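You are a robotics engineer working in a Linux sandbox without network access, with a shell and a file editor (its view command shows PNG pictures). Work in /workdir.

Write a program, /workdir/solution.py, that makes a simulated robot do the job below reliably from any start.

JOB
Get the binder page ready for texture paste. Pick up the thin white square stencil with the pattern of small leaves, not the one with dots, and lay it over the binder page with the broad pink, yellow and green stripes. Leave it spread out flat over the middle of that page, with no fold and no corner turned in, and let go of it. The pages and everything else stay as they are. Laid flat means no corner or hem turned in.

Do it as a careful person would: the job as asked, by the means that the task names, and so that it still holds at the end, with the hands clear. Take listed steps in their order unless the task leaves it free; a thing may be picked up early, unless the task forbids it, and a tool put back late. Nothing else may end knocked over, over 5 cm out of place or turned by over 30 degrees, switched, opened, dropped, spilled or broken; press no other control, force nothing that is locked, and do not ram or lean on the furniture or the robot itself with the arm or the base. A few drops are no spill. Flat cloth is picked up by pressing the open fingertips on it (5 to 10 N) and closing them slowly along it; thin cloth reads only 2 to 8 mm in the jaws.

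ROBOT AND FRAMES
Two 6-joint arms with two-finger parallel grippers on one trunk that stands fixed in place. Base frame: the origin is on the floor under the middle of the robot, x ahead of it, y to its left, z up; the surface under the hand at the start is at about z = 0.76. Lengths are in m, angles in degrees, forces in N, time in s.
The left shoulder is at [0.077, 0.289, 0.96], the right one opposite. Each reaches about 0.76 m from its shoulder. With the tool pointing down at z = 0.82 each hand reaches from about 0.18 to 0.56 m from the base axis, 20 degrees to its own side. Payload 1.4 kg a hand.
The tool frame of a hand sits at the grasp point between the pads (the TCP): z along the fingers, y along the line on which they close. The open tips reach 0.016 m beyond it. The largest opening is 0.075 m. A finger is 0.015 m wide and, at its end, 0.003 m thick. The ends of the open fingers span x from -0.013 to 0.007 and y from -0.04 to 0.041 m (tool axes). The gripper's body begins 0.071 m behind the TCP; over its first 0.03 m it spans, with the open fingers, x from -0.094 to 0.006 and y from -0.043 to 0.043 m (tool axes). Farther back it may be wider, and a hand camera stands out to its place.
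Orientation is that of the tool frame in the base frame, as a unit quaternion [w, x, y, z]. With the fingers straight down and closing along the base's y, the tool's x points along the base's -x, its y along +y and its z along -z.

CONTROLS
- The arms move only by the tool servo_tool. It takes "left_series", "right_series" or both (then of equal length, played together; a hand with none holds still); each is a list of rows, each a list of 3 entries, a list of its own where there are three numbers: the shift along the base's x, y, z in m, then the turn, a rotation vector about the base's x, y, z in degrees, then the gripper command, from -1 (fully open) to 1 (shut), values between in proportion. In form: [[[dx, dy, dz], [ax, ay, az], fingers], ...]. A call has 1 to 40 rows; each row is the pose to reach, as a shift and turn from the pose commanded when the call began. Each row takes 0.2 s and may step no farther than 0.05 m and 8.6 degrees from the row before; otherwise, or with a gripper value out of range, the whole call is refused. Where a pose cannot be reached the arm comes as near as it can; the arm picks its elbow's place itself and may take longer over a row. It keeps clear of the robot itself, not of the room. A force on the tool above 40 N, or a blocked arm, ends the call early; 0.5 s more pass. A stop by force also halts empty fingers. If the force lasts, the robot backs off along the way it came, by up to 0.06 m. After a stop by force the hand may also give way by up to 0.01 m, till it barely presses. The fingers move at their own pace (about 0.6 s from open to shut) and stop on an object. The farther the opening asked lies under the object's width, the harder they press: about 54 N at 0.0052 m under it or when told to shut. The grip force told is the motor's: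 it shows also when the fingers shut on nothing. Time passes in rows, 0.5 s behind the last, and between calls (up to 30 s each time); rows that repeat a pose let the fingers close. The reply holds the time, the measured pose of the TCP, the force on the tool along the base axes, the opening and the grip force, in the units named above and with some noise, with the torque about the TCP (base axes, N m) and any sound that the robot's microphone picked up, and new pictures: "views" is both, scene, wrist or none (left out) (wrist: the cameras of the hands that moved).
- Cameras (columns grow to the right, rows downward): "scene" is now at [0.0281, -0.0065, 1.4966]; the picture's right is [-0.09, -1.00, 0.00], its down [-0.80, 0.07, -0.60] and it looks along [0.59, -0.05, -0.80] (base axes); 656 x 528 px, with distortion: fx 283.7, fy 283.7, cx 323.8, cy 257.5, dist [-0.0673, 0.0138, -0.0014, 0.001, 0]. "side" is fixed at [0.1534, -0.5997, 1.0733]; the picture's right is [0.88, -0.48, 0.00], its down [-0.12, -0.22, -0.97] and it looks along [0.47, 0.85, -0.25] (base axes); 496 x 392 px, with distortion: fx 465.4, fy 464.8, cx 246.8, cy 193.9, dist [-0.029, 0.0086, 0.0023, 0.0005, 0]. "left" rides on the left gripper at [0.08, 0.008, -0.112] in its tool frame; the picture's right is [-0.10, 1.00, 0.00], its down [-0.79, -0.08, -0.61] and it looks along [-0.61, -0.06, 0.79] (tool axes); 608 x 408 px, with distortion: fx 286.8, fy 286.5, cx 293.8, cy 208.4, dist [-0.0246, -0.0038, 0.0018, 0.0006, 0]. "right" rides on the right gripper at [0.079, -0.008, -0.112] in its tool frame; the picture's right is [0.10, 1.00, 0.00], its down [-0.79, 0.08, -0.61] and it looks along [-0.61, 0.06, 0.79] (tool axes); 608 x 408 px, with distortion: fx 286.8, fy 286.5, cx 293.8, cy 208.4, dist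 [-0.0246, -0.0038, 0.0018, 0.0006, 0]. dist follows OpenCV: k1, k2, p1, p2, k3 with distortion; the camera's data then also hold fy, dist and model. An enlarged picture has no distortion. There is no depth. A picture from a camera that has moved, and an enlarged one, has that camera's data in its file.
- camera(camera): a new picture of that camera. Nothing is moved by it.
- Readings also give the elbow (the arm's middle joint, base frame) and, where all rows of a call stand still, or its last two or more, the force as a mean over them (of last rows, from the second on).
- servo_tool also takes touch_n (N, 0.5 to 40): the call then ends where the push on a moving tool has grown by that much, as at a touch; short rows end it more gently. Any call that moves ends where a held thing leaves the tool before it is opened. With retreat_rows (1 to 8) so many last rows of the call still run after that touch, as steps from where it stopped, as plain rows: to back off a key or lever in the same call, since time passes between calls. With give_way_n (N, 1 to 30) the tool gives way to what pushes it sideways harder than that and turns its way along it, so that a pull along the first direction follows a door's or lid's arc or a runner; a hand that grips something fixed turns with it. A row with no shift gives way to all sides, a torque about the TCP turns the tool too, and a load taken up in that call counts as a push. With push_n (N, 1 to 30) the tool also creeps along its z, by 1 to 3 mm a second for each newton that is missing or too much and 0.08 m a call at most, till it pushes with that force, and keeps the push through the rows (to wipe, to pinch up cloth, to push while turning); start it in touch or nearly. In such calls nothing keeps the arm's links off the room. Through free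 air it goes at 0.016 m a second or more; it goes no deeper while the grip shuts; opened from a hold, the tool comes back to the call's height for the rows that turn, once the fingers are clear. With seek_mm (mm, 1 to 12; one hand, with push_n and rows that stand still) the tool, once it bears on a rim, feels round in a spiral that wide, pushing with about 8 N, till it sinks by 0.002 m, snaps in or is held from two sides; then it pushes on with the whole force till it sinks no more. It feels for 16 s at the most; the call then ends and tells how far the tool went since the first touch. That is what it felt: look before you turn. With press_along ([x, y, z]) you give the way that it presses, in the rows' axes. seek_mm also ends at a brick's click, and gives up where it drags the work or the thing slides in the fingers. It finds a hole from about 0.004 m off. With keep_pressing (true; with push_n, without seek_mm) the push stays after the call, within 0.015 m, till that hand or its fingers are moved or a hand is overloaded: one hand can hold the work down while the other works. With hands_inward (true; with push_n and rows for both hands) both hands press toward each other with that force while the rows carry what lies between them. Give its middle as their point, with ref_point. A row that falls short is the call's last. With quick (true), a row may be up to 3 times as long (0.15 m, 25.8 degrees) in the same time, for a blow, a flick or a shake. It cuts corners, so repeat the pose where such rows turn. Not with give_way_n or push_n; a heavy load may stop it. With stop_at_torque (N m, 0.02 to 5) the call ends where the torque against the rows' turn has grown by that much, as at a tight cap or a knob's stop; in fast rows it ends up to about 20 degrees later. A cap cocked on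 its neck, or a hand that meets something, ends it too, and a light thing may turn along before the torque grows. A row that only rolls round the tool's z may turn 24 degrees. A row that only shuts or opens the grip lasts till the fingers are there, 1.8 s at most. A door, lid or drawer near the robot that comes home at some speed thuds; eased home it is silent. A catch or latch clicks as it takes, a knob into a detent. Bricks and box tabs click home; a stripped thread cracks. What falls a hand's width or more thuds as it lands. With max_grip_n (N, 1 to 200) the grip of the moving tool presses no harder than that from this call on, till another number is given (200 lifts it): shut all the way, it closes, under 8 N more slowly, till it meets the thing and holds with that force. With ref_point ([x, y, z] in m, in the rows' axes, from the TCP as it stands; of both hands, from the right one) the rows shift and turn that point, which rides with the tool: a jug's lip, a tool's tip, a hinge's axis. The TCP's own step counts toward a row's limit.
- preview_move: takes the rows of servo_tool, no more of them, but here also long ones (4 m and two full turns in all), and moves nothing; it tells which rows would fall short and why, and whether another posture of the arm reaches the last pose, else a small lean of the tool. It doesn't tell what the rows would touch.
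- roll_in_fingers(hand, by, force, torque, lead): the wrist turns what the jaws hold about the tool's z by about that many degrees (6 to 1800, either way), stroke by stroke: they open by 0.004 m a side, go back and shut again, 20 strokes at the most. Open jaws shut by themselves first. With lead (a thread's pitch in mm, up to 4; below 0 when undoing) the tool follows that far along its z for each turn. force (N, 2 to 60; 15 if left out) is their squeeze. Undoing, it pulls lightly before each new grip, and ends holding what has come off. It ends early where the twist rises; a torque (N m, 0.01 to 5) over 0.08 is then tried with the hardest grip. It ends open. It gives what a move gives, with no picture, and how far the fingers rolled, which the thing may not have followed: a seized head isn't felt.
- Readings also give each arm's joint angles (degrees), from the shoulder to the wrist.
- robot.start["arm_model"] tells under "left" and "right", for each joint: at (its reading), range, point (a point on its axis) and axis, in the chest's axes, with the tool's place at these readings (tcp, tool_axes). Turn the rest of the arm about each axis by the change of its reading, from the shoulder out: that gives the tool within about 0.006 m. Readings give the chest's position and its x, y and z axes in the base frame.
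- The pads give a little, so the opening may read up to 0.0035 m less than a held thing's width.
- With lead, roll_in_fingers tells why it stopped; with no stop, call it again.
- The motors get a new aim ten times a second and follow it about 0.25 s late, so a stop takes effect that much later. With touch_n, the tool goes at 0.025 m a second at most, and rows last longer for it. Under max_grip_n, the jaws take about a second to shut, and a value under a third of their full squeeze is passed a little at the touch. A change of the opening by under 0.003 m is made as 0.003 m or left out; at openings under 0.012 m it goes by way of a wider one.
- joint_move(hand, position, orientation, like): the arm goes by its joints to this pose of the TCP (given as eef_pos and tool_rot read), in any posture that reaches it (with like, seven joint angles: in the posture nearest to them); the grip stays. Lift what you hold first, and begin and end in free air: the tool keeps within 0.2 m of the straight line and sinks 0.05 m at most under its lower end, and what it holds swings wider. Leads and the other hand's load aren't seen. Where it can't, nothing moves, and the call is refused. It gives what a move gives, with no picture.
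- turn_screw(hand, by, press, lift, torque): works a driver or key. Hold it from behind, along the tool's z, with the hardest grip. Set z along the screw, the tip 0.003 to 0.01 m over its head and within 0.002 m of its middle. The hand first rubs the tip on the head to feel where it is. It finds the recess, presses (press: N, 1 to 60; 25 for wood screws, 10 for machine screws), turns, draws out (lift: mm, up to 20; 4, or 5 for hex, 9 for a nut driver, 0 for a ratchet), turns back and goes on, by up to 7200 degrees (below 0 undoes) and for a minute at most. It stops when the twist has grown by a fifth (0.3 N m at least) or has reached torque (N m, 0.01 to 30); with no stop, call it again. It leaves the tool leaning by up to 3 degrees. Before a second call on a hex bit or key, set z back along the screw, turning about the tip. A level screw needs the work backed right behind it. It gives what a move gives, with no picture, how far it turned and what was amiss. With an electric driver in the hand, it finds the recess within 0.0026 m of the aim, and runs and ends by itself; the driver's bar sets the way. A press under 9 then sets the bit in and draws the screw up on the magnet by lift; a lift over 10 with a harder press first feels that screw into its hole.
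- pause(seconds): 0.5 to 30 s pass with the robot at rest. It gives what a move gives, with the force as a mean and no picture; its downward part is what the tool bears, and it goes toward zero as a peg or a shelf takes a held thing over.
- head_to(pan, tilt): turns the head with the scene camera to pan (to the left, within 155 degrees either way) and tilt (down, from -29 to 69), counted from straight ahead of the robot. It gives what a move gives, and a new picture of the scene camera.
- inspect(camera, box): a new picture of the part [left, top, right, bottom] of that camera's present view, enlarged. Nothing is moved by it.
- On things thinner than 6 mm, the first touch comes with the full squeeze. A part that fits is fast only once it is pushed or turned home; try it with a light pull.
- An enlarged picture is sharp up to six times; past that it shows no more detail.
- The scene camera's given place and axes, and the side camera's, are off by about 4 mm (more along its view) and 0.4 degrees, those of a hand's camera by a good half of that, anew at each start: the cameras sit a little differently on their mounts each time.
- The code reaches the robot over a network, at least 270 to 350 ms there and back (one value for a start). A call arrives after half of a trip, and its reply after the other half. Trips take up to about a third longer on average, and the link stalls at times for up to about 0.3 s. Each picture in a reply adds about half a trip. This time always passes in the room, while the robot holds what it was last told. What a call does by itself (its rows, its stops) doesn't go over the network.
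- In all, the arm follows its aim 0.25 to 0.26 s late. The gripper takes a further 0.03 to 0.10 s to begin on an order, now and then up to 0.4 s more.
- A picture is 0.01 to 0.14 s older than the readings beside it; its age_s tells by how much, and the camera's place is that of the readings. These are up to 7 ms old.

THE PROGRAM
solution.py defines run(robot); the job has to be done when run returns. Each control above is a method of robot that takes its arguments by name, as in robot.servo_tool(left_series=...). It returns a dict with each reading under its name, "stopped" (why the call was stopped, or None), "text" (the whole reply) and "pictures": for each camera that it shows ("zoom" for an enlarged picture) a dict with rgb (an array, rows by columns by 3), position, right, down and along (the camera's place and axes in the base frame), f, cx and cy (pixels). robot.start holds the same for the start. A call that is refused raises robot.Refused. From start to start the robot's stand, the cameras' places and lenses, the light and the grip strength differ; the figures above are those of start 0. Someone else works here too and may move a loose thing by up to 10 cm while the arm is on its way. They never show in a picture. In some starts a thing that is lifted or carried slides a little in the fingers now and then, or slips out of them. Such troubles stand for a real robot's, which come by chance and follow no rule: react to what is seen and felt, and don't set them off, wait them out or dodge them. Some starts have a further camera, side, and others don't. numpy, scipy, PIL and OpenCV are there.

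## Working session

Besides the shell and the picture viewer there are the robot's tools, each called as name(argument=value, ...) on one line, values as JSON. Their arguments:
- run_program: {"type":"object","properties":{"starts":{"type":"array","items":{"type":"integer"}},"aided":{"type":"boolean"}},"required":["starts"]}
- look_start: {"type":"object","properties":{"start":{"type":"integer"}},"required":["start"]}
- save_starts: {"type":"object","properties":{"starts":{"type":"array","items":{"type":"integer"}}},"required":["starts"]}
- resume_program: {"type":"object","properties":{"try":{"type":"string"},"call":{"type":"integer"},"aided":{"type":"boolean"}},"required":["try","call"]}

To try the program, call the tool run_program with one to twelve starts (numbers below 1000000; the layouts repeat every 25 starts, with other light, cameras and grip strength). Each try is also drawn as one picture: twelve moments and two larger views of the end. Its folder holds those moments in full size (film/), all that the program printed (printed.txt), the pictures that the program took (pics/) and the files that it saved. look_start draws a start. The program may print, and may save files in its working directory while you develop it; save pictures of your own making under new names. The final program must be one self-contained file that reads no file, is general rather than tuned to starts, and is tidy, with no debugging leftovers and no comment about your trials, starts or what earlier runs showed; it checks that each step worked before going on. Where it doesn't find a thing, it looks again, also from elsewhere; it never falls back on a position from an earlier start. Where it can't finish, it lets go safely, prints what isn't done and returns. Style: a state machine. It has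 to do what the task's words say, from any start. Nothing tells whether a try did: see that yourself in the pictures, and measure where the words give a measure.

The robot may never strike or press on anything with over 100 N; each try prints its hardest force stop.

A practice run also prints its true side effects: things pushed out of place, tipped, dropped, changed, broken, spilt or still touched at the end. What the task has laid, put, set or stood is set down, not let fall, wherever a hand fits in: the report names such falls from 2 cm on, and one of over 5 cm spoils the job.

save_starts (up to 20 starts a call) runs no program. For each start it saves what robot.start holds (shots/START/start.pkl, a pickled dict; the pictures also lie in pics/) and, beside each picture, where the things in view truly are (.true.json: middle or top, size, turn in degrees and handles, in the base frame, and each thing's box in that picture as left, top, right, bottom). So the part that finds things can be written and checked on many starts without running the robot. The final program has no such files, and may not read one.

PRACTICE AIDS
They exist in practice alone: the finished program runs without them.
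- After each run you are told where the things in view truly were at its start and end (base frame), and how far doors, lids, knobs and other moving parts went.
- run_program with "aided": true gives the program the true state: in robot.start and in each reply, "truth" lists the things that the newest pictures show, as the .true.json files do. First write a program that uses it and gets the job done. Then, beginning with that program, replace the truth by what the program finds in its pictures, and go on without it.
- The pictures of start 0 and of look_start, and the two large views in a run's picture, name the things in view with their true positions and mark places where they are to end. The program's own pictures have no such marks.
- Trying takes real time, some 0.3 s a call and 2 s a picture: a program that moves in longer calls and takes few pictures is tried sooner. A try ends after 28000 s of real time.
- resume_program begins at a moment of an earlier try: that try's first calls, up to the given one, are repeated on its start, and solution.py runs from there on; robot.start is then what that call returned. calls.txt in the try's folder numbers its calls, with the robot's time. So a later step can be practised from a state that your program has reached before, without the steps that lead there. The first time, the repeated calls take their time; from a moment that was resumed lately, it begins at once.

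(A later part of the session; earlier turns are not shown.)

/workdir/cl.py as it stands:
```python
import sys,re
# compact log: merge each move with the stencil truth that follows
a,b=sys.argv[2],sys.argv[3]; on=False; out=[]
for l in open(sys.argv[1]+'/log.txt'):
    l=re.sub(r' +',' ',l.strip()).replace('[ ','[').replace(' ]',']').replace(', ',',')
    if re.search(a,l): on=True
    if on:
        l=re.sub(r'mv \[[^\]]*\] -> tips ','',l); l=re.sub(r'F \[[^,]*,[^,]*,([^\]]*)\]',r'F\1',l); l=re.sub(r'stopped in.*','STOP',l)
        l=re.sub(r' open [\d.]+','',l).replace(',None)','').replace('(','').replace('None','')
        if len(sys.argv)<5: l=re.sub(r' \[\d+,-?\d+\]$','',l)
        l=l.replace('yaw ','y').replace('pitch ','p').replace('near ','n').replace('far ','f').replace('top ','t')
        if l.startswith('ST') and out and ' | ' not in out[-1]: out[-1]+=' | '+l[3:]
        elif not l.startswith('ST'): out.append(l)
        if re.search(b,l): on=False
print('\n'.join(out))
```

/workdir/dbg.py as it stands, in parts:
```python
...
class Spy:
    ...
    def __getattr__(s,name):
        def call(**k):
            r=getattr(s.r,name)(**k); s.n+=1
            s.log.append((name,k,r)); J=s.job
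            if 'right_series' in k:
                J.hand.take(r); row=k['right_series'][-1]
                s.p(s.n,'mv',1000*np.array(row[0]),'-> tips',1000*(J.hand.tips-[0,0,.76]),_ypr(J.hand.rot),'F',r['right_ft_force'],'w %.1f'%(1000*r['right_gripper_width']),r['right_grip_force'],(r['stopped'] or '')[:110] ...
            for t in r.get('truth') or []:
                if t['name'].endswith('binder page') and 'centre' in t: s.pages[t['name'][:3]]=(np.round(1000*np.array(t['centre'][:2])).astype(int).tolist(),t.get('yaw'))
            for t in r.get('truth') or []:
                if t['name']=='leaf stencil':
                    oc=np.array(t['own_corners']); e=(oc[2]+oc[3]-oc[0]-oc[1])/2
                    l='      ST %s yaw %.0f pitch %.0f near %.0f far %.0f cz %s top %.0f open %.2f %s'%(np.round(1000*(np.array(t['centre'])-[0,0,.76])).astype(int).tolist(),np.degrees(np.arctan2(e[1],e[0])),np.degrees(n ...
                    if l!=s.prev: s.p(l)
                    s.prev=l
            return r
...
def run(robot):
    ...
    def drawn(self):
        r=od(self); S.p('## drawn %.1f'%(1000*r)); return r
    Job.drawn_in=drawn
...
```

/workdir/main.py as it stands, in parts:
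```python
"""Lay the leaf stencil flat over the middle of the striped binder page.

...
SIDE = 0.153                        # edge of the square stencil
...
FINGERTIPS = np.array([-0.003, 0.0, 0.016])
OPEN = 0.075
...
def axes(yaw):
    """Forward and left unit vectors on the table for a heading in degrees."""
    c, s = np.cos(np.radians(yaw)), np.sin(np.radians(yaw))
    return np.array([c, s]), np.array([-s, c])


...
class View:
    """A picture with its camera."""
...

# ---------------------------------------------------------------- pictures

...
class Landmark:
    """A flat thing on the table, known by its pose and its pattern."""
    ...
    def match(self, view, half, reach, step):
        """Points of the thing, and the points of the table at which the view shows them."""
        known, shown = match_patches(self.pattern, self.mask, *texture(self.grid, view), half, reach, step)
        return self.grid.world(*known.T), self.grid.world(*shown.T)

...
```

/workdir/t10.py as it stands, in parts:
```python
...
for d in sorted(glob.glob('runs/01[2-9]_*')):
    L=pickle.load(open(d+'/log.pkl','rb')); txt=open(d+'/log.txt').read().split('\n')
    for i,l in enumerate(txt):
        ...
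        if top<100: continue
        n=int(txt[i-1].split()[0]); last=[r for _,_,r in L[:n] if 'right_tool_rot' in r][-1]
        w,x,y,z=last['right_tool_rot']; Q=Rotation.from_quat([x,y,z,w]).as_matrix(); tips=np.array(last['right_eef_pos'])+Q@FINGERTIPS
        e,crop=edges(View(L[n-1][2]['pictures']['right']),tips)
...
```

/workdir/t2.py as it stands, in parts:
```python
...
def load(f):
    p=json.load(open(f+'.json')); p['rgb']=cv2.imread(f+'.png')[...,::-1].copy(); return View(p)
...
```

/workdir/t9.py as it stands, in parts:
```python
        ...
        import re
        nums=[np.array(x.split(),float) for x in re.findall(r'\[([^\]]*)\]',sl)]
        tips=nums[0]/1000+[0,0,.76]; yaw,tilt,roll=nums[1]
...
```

View /workdir/v/a.png

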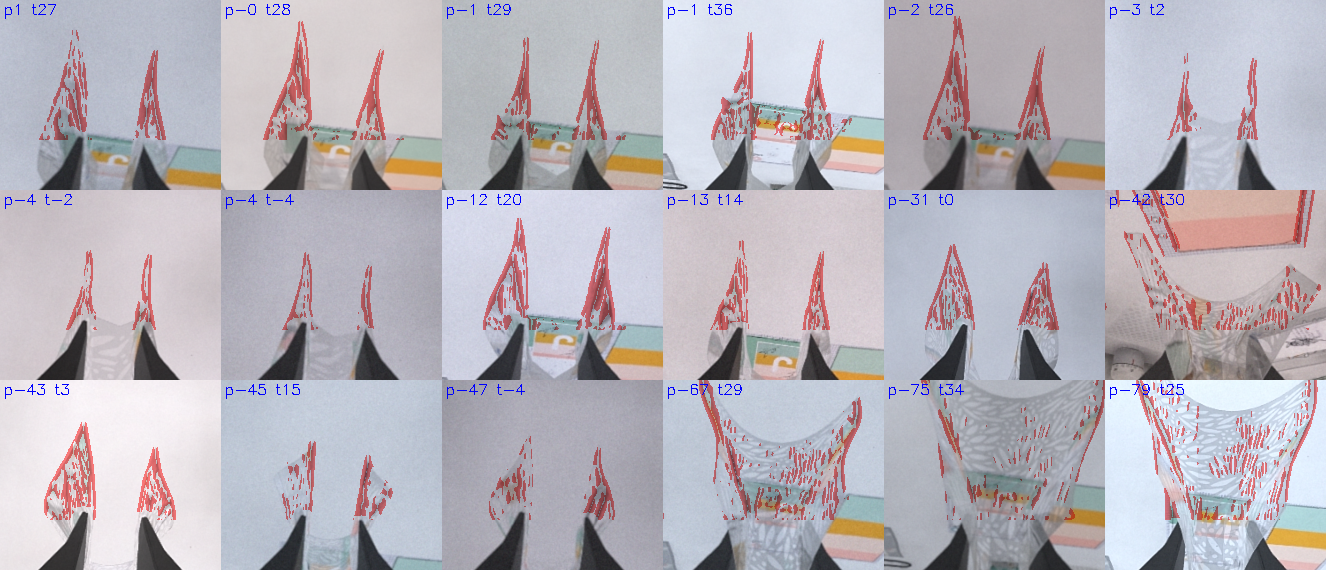

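```bash
cd /workdir && python3 - <<'E'
import pickle,numpy as np
R=pickle.load(open('v/piv.pkl','rb'))
print(' '.join('p%.0f:%.2f/%.2f'%(p,e[30:90,:42].any(1).mean(),e[30:90,-42:].any(1).mean()) for p,t,d,e,c in R))
E
for s in 3 0; do echo == $s; python3 cl.py runs/016_start$s '## press' '## lift' | grep -v '^##\|^>>' | cut -c1-135 | sed 's/ off .*//' | head -$((s==3?25:10)); done
```

```text
p1:0.00/0.00 p-0:0.00/0.00 p-1:0.00/0.00 p-1:0.00/0.00 p-1:0.00/0.00 p-1:0.00/0.00 p-2:0.00/0.00 p-2:0.00/0.00 p-2:0.00/0.00 p-3:0.00/0.00 p-3:0.00/0.00 p-4:0.00/0.00 p-4:0.00/0.00 p-4:0.00/0.00 p-5:0.00/0.00 p-12:0.00/0.00 p-13:0.00/0.00 p-24:0.00/0.00 p-31:0.00/0.00 p-40:0.00/0.00 p-42:0.68/0.67 p-42:0.00/0.00 p-43:0.00/0.00 p-44:0.00/0.00 p-45:0.00/0.00 p-46:0.00/0.00 p-47:0.00/0.00 p-56:0.00/0.03 p-67:0.00/1.00 p-73:0.00/1.00 p-75:0.00/1.00 p-78:0.73/1.00 p-79:0.12/1.00
== 3
16 [335.7 -144.4 0.6] [2.6 0. 0.] F-0.3 w 74.9 0.1 STOP
17 [336.5 -143.8 -0.9] [2.7 0.2 0.1] F10.8 w 74.9 0.1 | [381,-150,0] y2 p0 n152 f153 cz [0,0,0,0] t0
18 sight True [335.5 -144.3 0.1] [3. 0.3 0.]
19 [335.8 -143.8 0.2] [3. 0.4 -0.] F10.5 w 52.6 2.2 | [381,-147,4] y2 p1 n136 f152 cz [0,0,2,2] t19
21 [335.8 -144.1 1.4] [3. 0.4 -0.] F3.2 w 52.3 1.4 | [381,-147,4] y2 p1 n136 f152 cz [0,0,2,1] t19
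51 [338.4 -142.3 0.7] [2.7 0.4 -0.1] F-0.2 w 74.9 0.1 STOP | [380,-148,0] y3 p0 n152 f153 cz [0,0,0,0] t0
52 [339.4 -141.5 -0.9] [2.7 0.6 0.1] F11.4 w 74.9 0.0 | [381,-148,0] y2 p0 n152 f153 cz [0,0,0,0] t0
53 sight True [338.8 -142. 0.3] [2.9 0.7 0.1]
54 [339.1 -140.2 0.4] [2.9 0.7 0.4] F12.2 w 54.0 0.4 | [382,-142,2] y1 p0 n146 f152 cz [0,0,0,0] t13
56 [338.9 -140.3 1.6] [2.9 0.7 0.4] F1.7 w 54.0 0.7 | [382,-142,2] y1 p0 n146 f152 cz [0,0,0,0] t12
86 [338. -133.4 0.8] [1. 0. -0.1] F0.6 w 74.4 0.0 STOP | [381,-142,0] y1 p0 n152 f152 cz [0,0,0,0] t0
87 [338.8 -132.9 -0.6] [1.3 0. 0.] F11.7 w 74.4 0.0 | [381,-141,0] y1 p0 n152 f153 cz [0,0,0,0] t0
88 sight True [339.5 -133. 0.7] [1. 0. -0.]
89 [339.7 -131.9 0.6] [0.6 0.1 0.1] F10.6 w 52.8 2.3 | [381,-139,5] y1 p1 n133 f152 cz [0,0,2,1] t21
91 [339.8 -131.6 1.7] [0.6 0.1 0.1] F4.7 w 52.6 1.0 | [381,-139,5] y1 p1 n133 f152 cz [0,0,2,1] t21
122 [333.8 -134.4 0.8] [0.7 -0. -0.3] F0.1 w 74.9 0.1 STOP | [377,-141,0] y1 p0 n152 f153 cz [0,0,0,0] t0
123 [335.4 -133.4 -0.6] [0.7 0.2 0.] F10.5 w 74.9 0.1 | [378,-140,0] y1 p0 n152 f153 cz [0,0,0,0] t0
124 sight True [333.5 -133.7 0.5] [0.6 0.1 -0.]
125 [333.4 -133.2 0.5] [0.8 0.2 -0.] F10.8 w 53.3 1.9 | [378,-137,4] y0 p1 n137 f152 cz [0,0,2,2] t19
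127 [333.1 -133.2 1.3] [0.8 0.2 -0.1] F2.9 w 53.0 1.0 | [378,-137,4] y0 p1 n137 f152 cz [0,0,2,1] t18
157 [334. -132.7 1.2] [1.5 -0.4 -0.4] F0.8 w 74.9 0.2 STOP | [379,-139,0] y1 p0 n153 f153 cz [0,0,0,0] t0
158 [336. -131.3 -0.6] [1.5 0. -0.1] F10.4 w 74.9 0.0 | [379,-138,0] y1 p0 n152 f153 cz [0,0,0,0] t0
159 sight True [335.7 -132.6 0.2] [1.4 -0.1 -0.1]
160 [336.5 -131.6 0.4] [1.3 -0.2 -0.1] F11.5 w 52.6 1.7 | [379,-136,5] y1 p0 n130 f151 cz [0,0,1,1] t22
162 [336.7 -131.6 1.2] [1.3 -0.2 -0.1] F3.9 w 52.6 1.3 | [379,-136,5] y1 p1 n129 f151 cz [0,0,2,1] t23
== 0
16 [334.1 -157.3 2.1] [2.7 -0.2 0.1] F0.5 w 75.0 0.0 STOP
17 [336. -156.5 -0.2] [2.7 0.2 0.3] F11.9 w 75.0 0.0 | [380,-150,0] y2 p0 n153 f152 cz [0,0,0,0] t0
18 sight True [336. -156.7 1.] [2.8 0.3 0.3]
19 [336. -155.6 1.4] [2.7 -0.2 0.6] F11.3 w 52.9 2.1 | [379,-147,5] y3 p1 n130 f151 cz [0,0,2,2] t22
21 [335.7 -155.7 2.5] [2.7 -0.3 0.6] F2.8 w 52.9 1.5 | [379,-147,5] y2 p1 n129 f152 cz [0,0,2,2] t22
50 [337.9 -153.8 1.7] [3. -0.3 -0.1] F0.1 w 75.0 0.1 STOP | [380,-147,0] y3 p0 n152 f152 cz [0,0,0,0] t0
51 [338.4 -153.5 -0.1] [3. -0.1 -0.1] F11.2 w 75.0 0.1 | [380,-147,0] y3 p0 n153 f153 cz [0,0,0,0] t0
52 sight True [338. -153.1 1.1] [3.1 -0.3 0.1]
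53 [338.8 -152.3 1.3] [3.3 -0.1 0.3] F11.1 w 52.0 2.0 | [380,-144,6] y4 p1 n127 f151 cz [0,0,2,2] t23
55 [338.6 -152.6 2.5] [3.3 -0.1 0.2] F2.7 w 52.2 1.3 | [380,-145,6] y3 p1 n127 f151 cz [0,0,2,2] t23
```

```bash
cd /workdir
cat > t11.py <<'E'
import pickle,glob,sys,re,numpy as np,cv2
from main import *
def measure(before,after,tips,yaw,mid,half,q):
    ahead,left=axes(yaw)
    lm=Landmark(before,mid,yaw,SIDE,SIDE)
    known,shown=lm.match(after,half,18,3)
    place=(known-tips)[:,:2]; beside=abs(place@ahead)<0.03
    moved=[(known-shown)[beside&(side*(place@left)>OPEN/2+0.005),:2]@left*side for side in (-1,1)]
    return [1000*np.percentile(m,q) if len(m)>=3 else np.nan for m in moved],[len(m) for m in moved]
def rd(r):
    w,x,y,z=r['right_tool_rot']; Q=Rotation.from_quat([x,y,z,w]).as_matrix(); return np.array(r['right_eef_pos'])+Q@FINGERTIPS,Q
E=[]
for d in sorted(glob.glob('runs/01[2346]_*')):
    L=pickle.load(open(d+'/log.pkl','rb')); txt=open(d+'/log.txt').read().split('\n'); out=[]
    for i,l in enumerate(txt):
        if not l.startswith('## drawn') or len(out)>=3: continue
        sl=[x for x in txt[:i] if 'sight' in x][-1]; n=int(sl.split()[0])
        nums=[np.array(x.split(),float) for x in re.findall(r'\[([^\]]*)\]',sl)]
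        tips=nums[0]/1000+[0,0,.76]; yaw,tilt,roll=nums[1]
        if tilt>15 or L[n+1][0]!='camera': continue
        R=Rotation.from_euler('ZYX',[yaw,-tilt,roll],degrees=True).as_matrix()@np.diag([-1.,1,-1])
        p0,Q0=rd(L[n-2][2]); skew=R@Q0.T; off=tips-p0; V=[];C=[]
        for k in (n,n+2):
            p,Q=rd(L[k-2][2]); v=View(L[k-1][2]['pictures']['right']); V.append(v.moved(p+off+skew@(v.pos-p),skew@v.rot))
            C+=[np.array(t['own_corners']) for t in L[k-1][2]['truth'] if t['name']=='leaf stencil']
        if len(C)<2: continue
        t=1000*((C[1]-C[0])[:2,:2]@axes(yaw)[1]); t=np.array([t[1],-t[0]])
        m,c=measure(*V,tips,yaw,C[0].mean(0)[:2],8,50); E.append([*t,*m])
        out.append('%.0f+%.0f:%.0f+%.0f(%d,%d)'%(*t,*m,*c))
    print(d[5:].replace('start',''),*out,end=' || ')
E=np.array(E); print('\nerr',np.nanmean(E[:,2:]-E[:,:2],0).round(1),np.nanstd(E[:,2:]-E[:,:2],0).round(1))
E
python3 t11.py
```

```text
012_4 12+11:10+11(36,43) 12+11:11+10(18,76) || 012_5 13+13:10+11(58,55) || 012_6 11+12:9+11(96,72) || 012_7 11+6:10+4(40,117) 12+12:10+12(40,85) || 012_8 13+12:11+11(32,25) || 012_9 10+11:10+10(25,21) || 013_10 13+12:10+10(49,60) || 013_11 12+12:9+10(55,58) 10+1:9+0(73,55) 11+11:9+10(71,43) || 013_12 11+11:10+9(45,70) 11+12:10+10(64,44) || 013_14 11+12:9+10(63,75) 12+10:10+10(112,26) || 013_16 13+10:9+10(36,54) 11+9:10+9(67,50) || 013_25 13+11:11+9(70,64) || 014_13 10+9:8+9(35,53) 10+10:8+8(49,62) 11+10:7+9(33,55) || 014_15 9+8:7+7(73,76) 2+-3:2+3(79,70) 8+7:7+8(23,105) || 014_17 10+10:9+8(52,69) 11+9:9+8(54,75) 12+10:9+9(50,79) || 016_0 14+9:12+8(69,70) 14+12:12+10(66,79) || 016_1 12+12:11+10(22,24) || 016_2 12+11:10+10(43,93) || 016_3 12+4:10+3(94,34) 11+-5:9+-4(104,37) 13+6:10+6(103,32) || 016_4 6+11:0+10(35,55) || 016_5 12+12:10+11(72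,51) || 
err [-2.1 -0.7] [1.  1.4]
```

```bash
cd /workdir && cat main.py
```

```text
"""Lay the leaf stencil flat over the middle of the striped binder page.

The head camera finds both things. The hand camera, matched against their patterns, tells where
the hand truly is. The stencil creases if it is pinched shut, so the fingertips only push it up
into a round arch, carry it by that arch, and let it spring flat on the page.
"""
import copy
from collections import Counter

import cv2
import numpy as np
from scipy.ndimage import map_coordinates
from scipy.optimize import least_squares, minimize
from scipy.spatial.transform import Rotation

TABLE_Z = 0.76
SIDE = 0.153                        # edge of the square stencil
PAGE = (0.21, 0.148)                # length and width of a binder page
STRIPES_OFF_MIDDLE = 0.0047         # the stripes leave a punched margin on one side

SHOULDER = np.array([0.06, -0.30])  # about which the right arm swings
FINGERTIPS = np.array([-0.003, 0.0, 0.016])
OPEN = 0.075

INSET = 0.038                       # from the stencil's near edge to the fingertips
PINCH_GAP = 0.054
PRESS = 10
# The gap between the fingers from each height on, while the arch is lifted.
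ARCH = ((-1, 0.051), (0.001, 0.048), (0.004, 0.045), (0.009, 0.042), (0.016, 0.039), (0.023, 0.036),
        (0.030, 0.033), (0.036, 0.030), (0.041, 0.027))
LOOSE_GAP = 0.036                   # at which the stencil can still swivel between the fingers
CARRY_HEIGHT = 0.14                 # of the fingertips above the table

CENTRED = 0.025
FLAT = 0.015


# ---------------------------------------------------------------- geometry

def axes(yaw):
    """Forward and left unit vectors on the table for a heading in degrees."""
    c, s = np.cos(np.radians(yaw)), np.sin(np.radians(yaw))
    return np.array([c, s]), np.array([-s, c])


def wrap(angle, period=360.0):
    return (angle + period / 2) % period - period / 2


class View:
    """A picture with its camera."""

    def __init__(self, picture):
        self.rgb = np.asarray(picture["rgb"])
        self.pos = np.array(picture["position"], float)
        frame = np.array([picture["right"], picture["down"], picture["along"]], float)
        self.rot = Rotation.from_matrix(frame.T).as_matrix()
        self.lens = np.array([[picture["f"], 0, picture["cx"]],
                              [0, picture.get("fy", picture["f"]), picture["cy"]], [0, 0, 1.0]])
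        self.dist = np.array(picture.get("dist", np.zeros(5)), float)

    def moved(self, pos, rot):
        view = copy.copy(self)
        view.pos, view.rot = pos, rot
        return view

    def project(self, points):
        local = (np.asarray(points, float) - self.pos) @ self.rot
        depth = np.maximum(local[..., 2], 1e-3)
        x, y = (np.clip(local[..., i] / depth, -1.8, 1.8) for i in (0, 1))
        k1, k2, p1, p2, k3 = self.dist
        r = x * x + y * y
        u = x * k + 2 * p1 * x * y + p2 * (r + 2 * x * x)
        v = y * k + p1 * (r + 2 * y * y) + 2 * p2 * x * y
        return np.stack([self.lens[0, 0] * u + self.lens[0, 2],
                         self.lens[1, 1] * v + self.lens[1, 2]], -1)


class Grid:
    """A raster on the table, seen from above: its heading is up, its left is left."""

    def __init__(self, middle, half_length, half_width, yaw=0.0, cell=0.001):
        self.middle, self.yaw, self.cell = np.array(middle[:2], float), yaw, cell
        self.h, self.w = 2 * round(half_length / cell) + 1, 2 * round(half_width / cell) + 1
        self.ahead, self.left = axes(yaw)

    def world(self, u, v):
        u, v = np.asarray(u, float)[..., None], np.asarray(v, float)[..., None]
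        xy = self.middle - self.cell * ((v - self.h // 2) * self.ahead + (u - self.w // 2) * self.left)
        return np.concatenate([xy, np.full(u.shape, TABLE_Z)], -1)

    def cells(self):
        return self.world(*np.meshgrid(np.arange(self.w), np.arange(self.h)))

    def sample(self, view, image):
        """The image as seen from above, and where the picture covers the raster."""
        uv = view.project(self.cells()).astype(np.float32)
        height, width = image.shape[:2]
        seen = (uv[..., 0] > 1) & (uv[..., 0] < width - 2) & (uv[..., 1] > 1) & (uv[..., 1] < height - 2)
        top = cv2.remap(image, uv[..., 0], uv[..., 1], cv2.INTER_LINEAR, borderMode=cv2.BORDER_REPLICATE)
        return top, seen


# ---------------------------------------------------------------- pictures

def blur(image, sigma):
    return cv2.GaussianBlur(np.asarray(image, np.float32), (0, 0), sigma)


def grow(mask, size):
    return cv2.dilate(mask.astype(np.uint8), np.ones((size, size), np.uint8)) > 0


def local_mean(image, mask, sigma):
    return blur(image * mask, sigma) / (blur(mask, sigma) + 1e-4)


def from_above(grid, view):
    """Colours on the raster, and where they are not hidden by the dark hands."""
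    rgb = view.rgb.astype(np.float32)
    grey = blur(rgb.mean(2), 1.0)
    dark = grow(grey < 0.42 * np.percentile(grey, 80), 7)
    top, seen = grid.sample(view, rgb)
    return top, seen & (grid.sample(view, dark.astype(np.float32))[0] < 0.5)


def fine_contrast(top, seen):
    """Relative brightness at the scale of a few cells."""
    level = np.log(top.mean(2) + 5)
    return (local_mean(level, seen, 0.8) - local_mean(level, seen, 4.0)) * seen


def texture(grid, view):
    """Fine contrast evened out in strength, so that faint and bold patterns weigh alike."""
    top, seen = from_above(grid, view)
    fine = fine_contrast(top, seen)
    return fine / np.sqrt(local_mean(fine * fine, seen, 8.0) + 0.004 ** 2), seen


def white_balanced(top, seen):
    """Colours relative to the white table."""
    grey = top.mean(2)
    low, high = np.percentile(grey[seen], [55, 95])
    pale = top[seen & (grey >= low) & (grey <= high)]
    return top / np.median(pale, axis=0)


def square_kernel(half, yaw, size):
    a, b = np.meshgrid(np.arange(-size, size + 1.0), np.arange(-size, size + 1.0))
    c, s = np.cos(np.radians(yaw)), np.sin(np.radians(yaw))
    return (np.maximum(abs(a * c - b * s), abs(a * s + b * c)) <= half).astype(np.float32)


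def faint_squares(grid, view):
    """Stencil-sized squares of faint white-on-white pattern, best first, as (middle, yaw)."""
    top, seen = from_above(grid, view)
    if seen.sum() < 20000:
        return []
    colour = white_balanced(blur(top, 1.0), seen)
    tint = (colour.max(2) - colour.min(2)) / (colour.max(2) + 1e-3)
    fine = fine_contrast(top, seen)
    pale = seen & ~grow((tint > 0.12) | (colour.mean(2) < 0.7) | (fine < -0.09), 5)
    if pale.sum() < 20000:
        return []
    strength = np.sqrt(local_mean(blur(fine, 0.7) ** 2, pale, 4.0))
    grain = np.percentile(strength[pale], 30) + 1e-4
    patterned = np.clip(strength / grain - 1.3, 0, 1) * pale
    small = cv2.resize(patterned.astype(np.float32), None, fx=0.25, fy=0.25, interpolation=cv2.INTER_AREA)
    half = SIDE / 2 / grid.cell / 4
    turns = np.arange(-45, 45, 5)
    scores = []
    for yaw in turns:
        inner, outer = (square_kernel(half + d, yaw, int(1.5 * half) + 6) for d in (-0.5, 4.0))
        ring = outer - square_kernel(half + 1, yaw, int(1.5 * half) + 6)
        kernel = inner / inner.sum() - 0.5 * ring / ring.sum()
        scores.append(cv2.filter2D(small, -1, kernel, borderType=cv2.BORDER_CONSTANT))
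    best, turn = np.max(scores, 0), np.argmax(scores, 0)
    found = []
    while len(found) < 3 and best.max() > 0.3:
        v, u = np.unravel_index(best.argmax(), best.shape)
        found.append((grid.world(4 * u + 1.5, 4 * v + 1.5)[:2], float(turns[turn[v, u]])))
        cv2.circle(best, (int(u), int(v)), int(1.6 * half), 0, -1)
    return found


def fit_square(view, middle, yaw):
    """Fit the stencil's bright rim near a rough pose; gives (middle, yaw) or None."""
    grid = Grid(middle, 0.115, 0.115, yaw)
    pattern, seen = texture(grid, view)
    along = np.linspace(-0.95, 0.95, 70)

    def rim(du, dv, turn, half):
        total = []
        for quarter in range(4):
            out, side = axes(90 * quarter - turn)
            line = np.array([grid.w // 2 + du, grid.h // 2 + dv]) + half * (out + along[:, None] * side)
            inside, outside = (map_coordinates(pattern, (line + d * out).T[::-1], order=1) for d in (-1.6, 1.8))
            total.append(np.mean(inside - outside))
        return np.array(total)

    half = SIDE / 2 / grid.cell
    rough = []
    for turn in np.arange(-8, 8.1, 1.0):
        spin = cv2.getRotationMatrix2D((grid.w // 2, grid.h // 2), -turn, 1.0)
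        upright = cv2.warpAffine(pattern, spin, (grid.w, grid.h))
        band = slice(grid.w // 2 - int(half) + 8, grid.w // 2 + int(half) - 8)
        shifts, total = [], 0.0
        for profile in (upright[band].mean(0), upright[:, band].mean(1)):
            at = lambda x: np.interp(x, np.arange(len(profile)), profile)
            c = grid.w // 2 + np.arange(-22, 22.1, 0.5)
            score = at(c - half + 1.6) - at(c - half - 1.8) + at(c + half - 1.6) - at(c + half + 1.8)
            shifts.append(c[score.argmax()])
            total += score.max()
        u, v = cv2.invertAffineTransform(spin) @ [*shifts, 1]
        rough.append((total, u - grid.w // 2, v - grid.h // 2, turn))
    start = np.array([*max(rough)[1:], half])
    simplex = np.vstack([start, start + 0.7 * np.eye(4)])
    du, dv, turn, half = minimize(lambda x: -rim(*x).sum(), start, method="Nelder-Mead",
                                  options={"initial_simplex": simplex, "xatol": 0.02}).x
    if np.sort(rim(du, dv, turn, half))[1] < 0.45 or abs(2 * half * grid.cell - SIDE) > 0.008:
        return None
    return grid.world(grid.w // 2 + du, grid.h // 2 + dv)[:2], wrap(yaw + turn, 90)


def has_leaves(view, middle, yaw):
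    """Whether a square is white all over, with a scattered pattern that doesn't repeat as dots do."""
    grid = Grid(middle, 0.065, 0.065, yaw)
    colour = blur(from_above(grid, view)[0], 1.0)
    if np.percentile((colour / np.median(colour, axis=(0, 1))).min(2), 1) < 0.8:
        return False
    pattern = blur(texture(grid, view)[0], 1.0)
    reach = 22
    likeness = cv2.matchTemplate(pattern, pattern[reach:-reach, reach:-reach], cv2.TM_CCOEFF_NORMED)
    cv2.circle(likeness, (reach, reach), 6, 0, -1)
    return likeness.max() < 0.5


def striped_page(grid, view):
    """The page with broad green, yellow and pink stripes: (middle, heading from green to pink)."""
    top, seen = from_above(grid, view)
    if seen.sum() < 2000:
        return None
    colour = white_balanced(blur(top, 0.8), seen)
    r, g, b = np.moveaxis(colour / (colour.max(2, keepdims=True) + 1e-3), 2, 0)
    bright = seen & (colour.max(2) > 0.55)
    yellow = bright & (r > 0.97) & (g > 0.55) & (g < 0.88) & (g - b > 0.2)
    green = bright & (g - r > 0.035) & (g - b > -0.02) & (r > 0.6)
    pink = bright & (r > 0.97) & (r - g > 0.05) & (r - b > 0.08) & (g - b < 0.2) & (g > 0.55)
    size = max(3, int(0.006 / grid.cell) | 1)
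    solid = lambda m: cv2.morphologyEx(m.astype(np.uint8), cv2.MORPH_OPEN, np.ones((size, size), np.uint8))
    count, labels, stats, _ = cv2.connectedComponentsWithStats(solid(yellow))
    cells = grid.cells()[..., :2]
    best = None
    for label in 1 + np.flatnonzero(stats[1:, cv2.CC_STAT_AREA] * grid.cell ** 2 > 0.003):
        band = cells[labels == label]
        long_axis = np.linalg.eigh(np.cov(band.T))[1][:, 1]
        for sign in (90, -90):
            yaw = np.degrees(np.arctan2(long_axis[1], long_axis[0])) + sign
            ahead, left = axes(yaw)
            x, y = (cells - band.mean(0)) @ ahead, (cells - band.mean(0)) @ left
            strip = abs(y) < 0.045
            near, far = strip & (x < -0.035) & (x > -0.065), strip & (x > 0.035) & (x < 0.105)
            score = min(green[near].mean(), pink[far].mean()) if near.any() and far.any() else 0
            if score > 0.6 and (best is None or score > best[0]):
                best = score, label, yaw
    if best is None:
        return None
    _, label, yaw = best
    stripes = cv2.morphologyEx((yellow | green | pink).astype(np.uint8), cv2.MORPH_CLOSE, np.ones((3, 3), np.uint8))
    _, parts = cv2.connectedComponents(solid(stripes))
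    card = cells[parts == np.bincount(parts[labels == label]).argmax()]
    box = cv2.boxPoints(cv2.minAreaRect((1000 * card).astype(np.float32))) / 1000
    edge = box[1] - box[0]
    yaw = wrap(yaw + wrap(np.degrees(np.arctan2(edge[1], edge[0])) - yaw, 90))
    ahead, left = axes(yaw)
    whole = abs(np.ptp(box @ ahead) - 0.2) < 0.02 and abs(np.ptp(box @ left) - 0.123) < 0.015
    return (box.mean(0) - STRIPES_OFF_MIDDLE * left, yaw) if whole else None


def match_patches(known, known_mask, image, image_mask, half, reach, step):
    """Where patches of a known pattern show in an image, as (cells in known, cells in image)."""
    padded = cv2.copyMakeBorder(image, *[reach] * 4, cv2.BORDER_CONSTANT, value=0)
    pairs = []
    for v in range(half, known.shape[0] - half, step):
        for u in range(half, known.shape[1] - half, step):
            patch = np.s_[v - half:v + half + 1, u - half:u + half + 1]
            if known_mask[patch].mean() < 0.95 or not image_mask[v, u] or known[patch].std() < 0.55:
                continue
            around = padded[v - half:v + half + 2 * reach + 1, u - half:u + half + 2 * reach + 1]
            likeness = cv2.matchTemplate(around, known[patch], cv2.TM_CCOEFF_NORMED)
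            _, best, _, (i, j) = cv2.minMaxLoc(likeness)
            if best < 0.45 or min(i, j) < 2 or max(i, j) > 2 * reach - 2:
                continue
            q = likeness[j - 1:j + 2, i - 1:i + 2]
            cross = (q[0, 0] + q[2, 2] - q[0, 2] - q[2, 0]) / 4
            bend = -np.array([[np.diff(q[1], 2)[0], cross], [cross, np.diff(q[:, 1], 2)[0]]])
            weak, strong = np.linalg.eigvalsh(bend)
            if weak > 0.12 * strong:
                du, dv = np.linalg.solve(bend, [(q[1, 2] - q[1, 0]) / 2, (q[2, 1] - q[0, 1]) / 2])
                pairs.append([u, v, u + i - reach + du, v + j - reach + dv])
    pairs = np.reshape(pairs, (-1, 4))
    return pairs[:, :2], pairs[:, 2:]


class Landmark:
    """A flat thing on the table, known by its pose and its pattern."""

    def __init__(self, view, middle, yaw, length, width):
        self.grid = Grid(middle, length / 2 + 0.045, width / 2 + 0.045, yaw)
        self.pattern, seen = texture(self.grid, view)
        spread = abs(self.local(self.grid.cells()))
        self.mask = seen & (spread[..., 0] < length / 2 + 0.005) & (spread[..., 1] < width / 2 + 0.005)

    @property
    def middle(self):
        return self.grid.middle

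    @property
    def yaw(self):
        return self.grid.yaw

    def local(self, points):
        """Points as (ahead, left) of the thing's middle."""
        return (points[..., :2] - self.middle) @ np.transpose(axes(self.yaw))

    def placed(self, middle, yaw):
        other = copy.copy(self)
        other.grid = Grid(middle, self.grid.h // 2 * self.grid.cell, self.grid.w // 2 * self.grid.cell, yaw)
< truncated lines 331-455 >
..., which holds only near the posture in which it was seen."""
        self.offset, self.skew = np.zeros(3), np.eye(3)

    def take(self, reply):
        w, x, y, z = reply[self.side + "_tool_rot"]
        self.read_rot = Rotation.from_quat([x, y, z, w]).as_matrix()
        self.read_tips = np.array(reply[self.side + "_eef_pos"]) + self.read_rot @ FINGERTIPS
        self.push = reply[self.side + "_ft_force"][2]

    @property
    def rot(self):
        return self.skew @ self.read_rot

    @property
    def tips(self):
        return self.read_tips + self.offset

    @property
    def height(self):
        return self.tips[2] - TABLE_Z

    @property
    def yaw(self):
        return np.degrees(np.arctan2(-self.rot[0, 1], self.rot[1, 1]))

    @property
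    def tilt(self):
        return np.degrees(np.arctan2(self.rot[:2, 2] @ axes(self.yaw)[0], -self.rot[2, 2]))

    @property
    def roll(self):
        """By how much the left finger is the higher one."""
        return np.degrees(np.arcsin(self.rot[2, 1]))

    def move(self, shift=(0, 0, 0), turn=(0, 0, 0), opening=None, step=0.03, rows=1, **options):
        """Shift and turn the tool in even rows; tells whether a touch ended the move."""
        shift, turn = np.array(shift, float), np.array(turn, float)
        start, self.opening = self.opening, opening or self.opening
        rows = min(40, int(np.ceil(max(rows, np.linalg.norm(shift) / step, np.linalg.norm(turn) / (200 * step)))))
        series = [[(part * shift).tolist(), (part * turn).tolist(),
                   float(1 - 2 * (start + part * (self.opening - start)) / OPEN)]
                  for part in np.linspace(0, 1, rows + 1)[1:]]
        reply = self.robot.servo_tool(**{self.side + "_series": series}, **options)
        self.take(reply)
        return reply["stopped"]

    def go(self, tips, rot=None, step=0.03):
        rot = self.rot if rot is None else rot
        shift = tips - self.tips - (rot - self.rot) @ FINGERTIPS
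        stopped = self.move(shift, Rotation.from_matrix(rot @ self.rot.T).as_rotvec(degrees=True), step=step)
        if stopped:
            raise Blocked(stopped)

    def look(self):
        """A picture of the hand's camera, with the corrected camera pose."""
        view = View(self.robot.camera(camera=self.side)["pictures"][self.side])
        return view.moved(self.tips + self.skew @ (view.pos - self.read_tips), self.skew @ view.rot)

    def sight(self, thing, least):
        """Correct the readings against a thing on the table; tells whether the thing was seen."""
        view = self.look()
        true = thing.sight(view, least)
        if true is None:
            return False
        turn = true.rot @ view.rot.T
        self.offset = true.pos + turn @ (self.tips - view.pos) - self.read_tips
        self.skew = turn @ self.skew
        return True

    def has_stencil(self):
        return flaps_show(self.look(), self.tips)


class Head:
    """The scene camera."""

    def __init__(self, robot):
        self.robot, self.view = robot, None

    def turn(self, pan, tilt):
        self.view = View(self.robot.head_to(pan=pan, tilt=tilt)["pictures"]["scene"])

    def zoom(self, point, half):
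        """An enlarged picture of the table for about half metres around a point."""
        target = above(point, 0)
        height, width = self.view.rgb.shape[:2]
        reach = half * self.view.lens[0, 0] / ((target - self.view.pos) @ self.view.rot[:, 2])
        size = np.minimum([reach * width / height, reach], [width / 2 - 1, height / 2 - 1])
        centre = np.clip(self.view.project(target), size, np.array([width, height]) - size)
        box = [int(edge) for edge in (*(centre - size), *(centre + size))]
        return View(self.robot.inspect(camera="scene", box=box)["pictures"]["zoom"])


# ---------------------------------------------------------------- the job

class Job:
    """Each state is a method that does one step, checks it and returns the next state."""

    # Head pan and tilt, and how far out the hands wait, for each new look at the table.
    LOOKS = ((-10, 55, 0.44), (-25, 48, 0.54), (12, 60, 0.50))
    # The parts of the table that are enlarged in turn to search it.
    TILES = ((0.50, -0.12), (0.50, 0.30), (0.50, -0.52), (0.80, -0.25), (0.80, 0.20))

    def __init__(self, robot):
        self.robot = robot
        self.hand, self.idle, self.head = Hand(robot, "right"), Hand(robot, "left"), Head(robot)
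        self.page = self.stencil = None
        self.expected = None        # where to look for the stencil first
        self.contact = None         # the fingertips' reading where they met the stencil
        self.grip = None            # the stencil's middle and heading, from the fingertips and the hand's heading
        self.holding = False
        self.searched = False       # since it was lifted, the table has been searched for the stencil in vain
        self.visits = Counter()
        self.undone = "the stencil is not on the page"

    def run(self):
        state = self.survey
        while state:
            self.visits[state.__name__] += 1
            if self.visits[state.__name__] > 12:
                state = self.give_up
            print(state.__name__)
            try:
                state = state()
            except (Blocked, self.robot.Refused) as reason:
                print("stopped:", reason)
                state = None if state == self.give_up else self.back_off

    # ------------------------------------------------------------ finding things

    def clear_hands(self, out):
        for hand, side in ((self.hand, -1), (self.idle, 1)):
            if hand.height < CARRY_HEIGHT - 0.02:
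                hand.go(above(hand.tips, CARRY_HEIGHT), step=0.015)
            hand.forget()
            rest = above([0.30, side * out], 0.22)
            if np.linalg.norm(hand.tips - rest) > 0.03:
                hand.go(rest, attitude(0, 0), step=0.02 if self.holding else 0.035)

    def seek(self, thing, middle, least):
        """A known thing near a point, or None."""
        wide = self.head.zoom(middle, 0.25)
        for side in (thing, thing.mirrored()):
            guess = side.search(wide, middle)
            found = guess.settle(self.head.zoom(guess.middle, 0.13), least)
            if found:
                return found
        return None

    def find_page(self):
        if self.page:
            page = (self.page.settle(self.head.zoom(self.page.middle, 0.13), 30)
                    or self.seek(self.page, self.page.middle, 30))
            if page:
                return page
        rough = striped_page(Grid([0.6, 0], 0.4, 0.7, cell=0.002), self.head.view)
        if not rough:
            return None
        view = self.head.zoom(rough[0], 0.14)
        pose = striped_page(Grid(rough[0], 0.16, 0.16), view)
        return pose and Landmark(view, *pose, *PAGE)

    def discover_stencil(self):
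        for tile in self.TILES:
            for rough in faint_squares(Grid(tile, 0.35, 0.42), self.head.zoom(tile, 0.25)):
                view = self.head.zoom(rough[0], 0.11)
                pose = fit_square(view, *rough)
                if pose and has_leaves(view, *pose):
                    return Landmark(view, *pose, SIDE, SIDE)
        return None

    def find_stencil(self):
        """Once its pattern is known, nothing else is taken for the stencil."""
        if not self.stencil:
            return self.discover_stencil()
        stencil = self.stencil.placed(self.expected, self.stencil.yaw).settle(self.head.zoom(self.expected, 0.13), 80)
        for middle in (self.expected, *self.TILES):
            stencil = stencil or self.seek(self.stencil, middle, 80)
        return stencil

    # ------------------------------------------------------------ states

    def survey(self):
        """With the hands out of the way, see where the page and the stencil are."""
        for pan, tilt, out in self.LOOKS:
            self.clear_hands(out)
            self.head.turn(pan, tilt)
            page = self.find_page()
            stencil = page and self.find_stencil()
            if page and (stencil or self.holding):
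                break
        else:
            self.undone = "the leaf stencil was not found" if page else "the striped page was not found"
            return self.give_up
        self.page = page
        if not stencil:
            self.searched = True
            return self.carry
        self.stencil, self.expected, self.holding = stencil, stencil.middle, False
        return self.judge

    def judge(self):
        """Is the stencil flat over the middle of the page?"""
        off = np.linalg.norm(self.stencil.middle - self.page.middle)
        if off > CENTRED:
            self.undone = f"the stencil lies {1000 * off:.0f} mm from the middle of the page"
            return self.approach if self.visits["lay"] < 3 else self.give_up
        bulge = self.stencil.bulge(self.head.zoom(self.stencil.middle, 0.11))
        if bulge > FLAT:
            self.undone = "the stencil is over the middle of the page, but was not seen to lie flat"
            return self.give_up
        print(f"done: the stencil lies {1000 * off:.0f} mm from the page's middle, flat within {1000 * bulge:.0f} mm")
        return None

    def approach(self):
        """Bring the open, level fingertips over the near half of the stencil."""
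        yaw = wrap(self.stencil.yaw, 90)
        spot = self.stencil.middle - (SIDE / 2 - INSET) * axes(yaw)[0]
        rot = attitude(yaw, tilt_to_reach(spot))
        self.hand.move(opening=OPEN, rows=3)
        for height in (0.085, 0.05, 0.03, 0.017):
            self.hand.go(above(spot, height), rot, step=0.035)
            if not self.hand.sight(self.stencil, 60):
                return self.survey
        return self.press

    def drawn_in(self):
        """By how much the stencil's sides have come closer to each other, following the fingers."""
        known, shown = self.stencil.match(self.hand.look(), 8, 22, 4)
        ahead, left = axes(self.hand.yaw)
        place = (known - self.hand.tips)[:, :2]
        beside = abs(place @ ahead) < 0.03
        moved = [(known - shown)[beside & (side * (place @ left) > OPEN / 2), :2] @ left * side for side in (-1, 1)]
        return sum(np.percentile(m, 75) for m in moved if len(m) >= 3)

    def press(self):
        """Set both fingertips on the stencil with an even load."""
        hand = self.hand
        hand.move([0, 0, -0.045], step=0.004, touch_n=4)
        self.contact = hand.read_tips
        for _ in range(3):
            hand.move(rows=8, push_n=PRESS, press_along=[0, 0, -1])
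            if not hand.sight(self.stencil, 40) or abs(self.stencil.local(hand.tips)).max() > SIDE / 2 - 0.01:
                break
            if abs(hand.roll) < 0.8:
                return self.pinch
            hand.move(turn=[*(-hand.roll * axes(hand.yaw)[0]), 0], rows=2)
        return self.back_off

    def ease(self):
        """Take the load off the fingertips; the soft arm hardly rises with that."""
        self.hand.move([0, 0, 0.0018 * max(self.hand.push - 3, 0)], rows=4)

    def pinch(self):
        """Close the fingertips along the stencil till it arches up between them."""
        hand = self.hand
        self.grip = (np.array(axes(hand.yaw)) @ (self.stencil.middle - hand.tips[:2]),
                     wrap(self.stencil.yaw - hand.yaw, 90))
        hand.move(opening=PINCH_GAP, rows=5)
        arched = self.drawn_in() > 0.005
        self.ease()
        return self.lift if arched else self.back_off

    def lift(self):
        """Rise, narrowing the arch just enough to keep hold: only as its sides hang down can it bend safely.

        On the way the hand takes on the lean that it will need at the page, while the table keeps the
        stencil level.
        """
        hand = self.hand
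        self.holding, self.searched = True, False
        self.undone = "the stencil is not on the page"
        lean = tilt_to_reach(self.laying_pose()[0]) - hand.tilt
        for _ in range(30):
            rise = hand.read_tips[2] - self.contact[2]
            gap = min(gap for height, gap in ARCH if rise >= height)
            if gap <= LOOSE_GAP and lean > 2:
                hand.move(turn=-lean * hand.rot[:, 1], step=0.015, ref_point=(hand.rot @ FINGERTIPS).tolist())
                lean = 0
            hand.move([0, 0, 0.003 if rise < 0.01 else 0.005], opening=min(gap, hand.opening))
            if gap == ARCH[-1][1]:
                break
        hand.go(above(hand.tips, CARRY_HEIGHT), step=0.01)
        return self.carry if hand.has_stencil() and not hand.sight(self.stencil, 60) else self.survey

    def laying_pose(self):
        """Where the fingertips go, and the tool's axes there, to have the stencil square on the page."""
        reach, turn = self.grip
        yaw = wrap(self.page.yaw, 90) - turn
        spot = self.page.middle - reach @ np.array(axes(yaw))
        return spot, attitude(yaw, tilt_to_reach(spot))

    def carry(self):
        """Come to the page from its near side, high enough for the stencil to hang clear."""
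        hand = self.hand
        spot, rot = self.laying_pose()
        self.expected = self.page.middle
        hand.go(above(spot - [0.14, 0], CARRY_HEIGHT), rot, step=0.018)
        hand.go(above(spot, CARRY_HEIGHT), rot, step=0.015)
        for height in (0.10, 0.07):
            if not hand.sight(self.page, 25):
                return self.survey
            hand.go(above(spot, height), rot, step=0.008)
        return self.lay if (self.searched or hand.has_stencil()) and hand.sight(self.page, 25) else self.survey

    def set_down(self, spot, rot):
        """Lower the stencil till its edges meet what is below, and open while going on down."""
        hand = self.hand
        hand.go(above(spot, 0.052), rot, step=0.005)
        hand.move(opening=LOOSE_GAP + 0.002, rows=3)
        for _ in range(3):
            if hand.height > 0.036:
                hand.go(above(spot, 0.032), step=0.005)
        hand.move([0, 0, -0.012], opening=OPEN, rows=6)
        self.holding = False
        hand.move(rows=2)
        hand.move([-0.02, 0, 0.09], step=0.01)

    def lay(self):
        self.set_down(*self.laying_pose())
        return self.survey

    def back_off(self):
        self.hand.move([0, 0, 0.05], step=0.01)
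        return self.survey

    def give_up(self):
        """Put back whatever is held, take the hands away and say what is not done."""
        print("not done:", self.undone)
        if self.holding:
            rot = attitude(wrap(self.stencil.yaw, 90), tilt_to_reach(self.laying_pose()[0]))
            self.hand.forget()
            self.hand.go(above(self.hand.tips, CARRY_HEIGHT), step=0.015)
            self.hand.go(above(self.contact, CARRY_HEIGHT), rot, step=0.018)
            self.set_down(self.contact, rot)
        self.clear_hands(self.LOOKS[0][2])
        return None


def run(robot):
    Job(robot).run()
```

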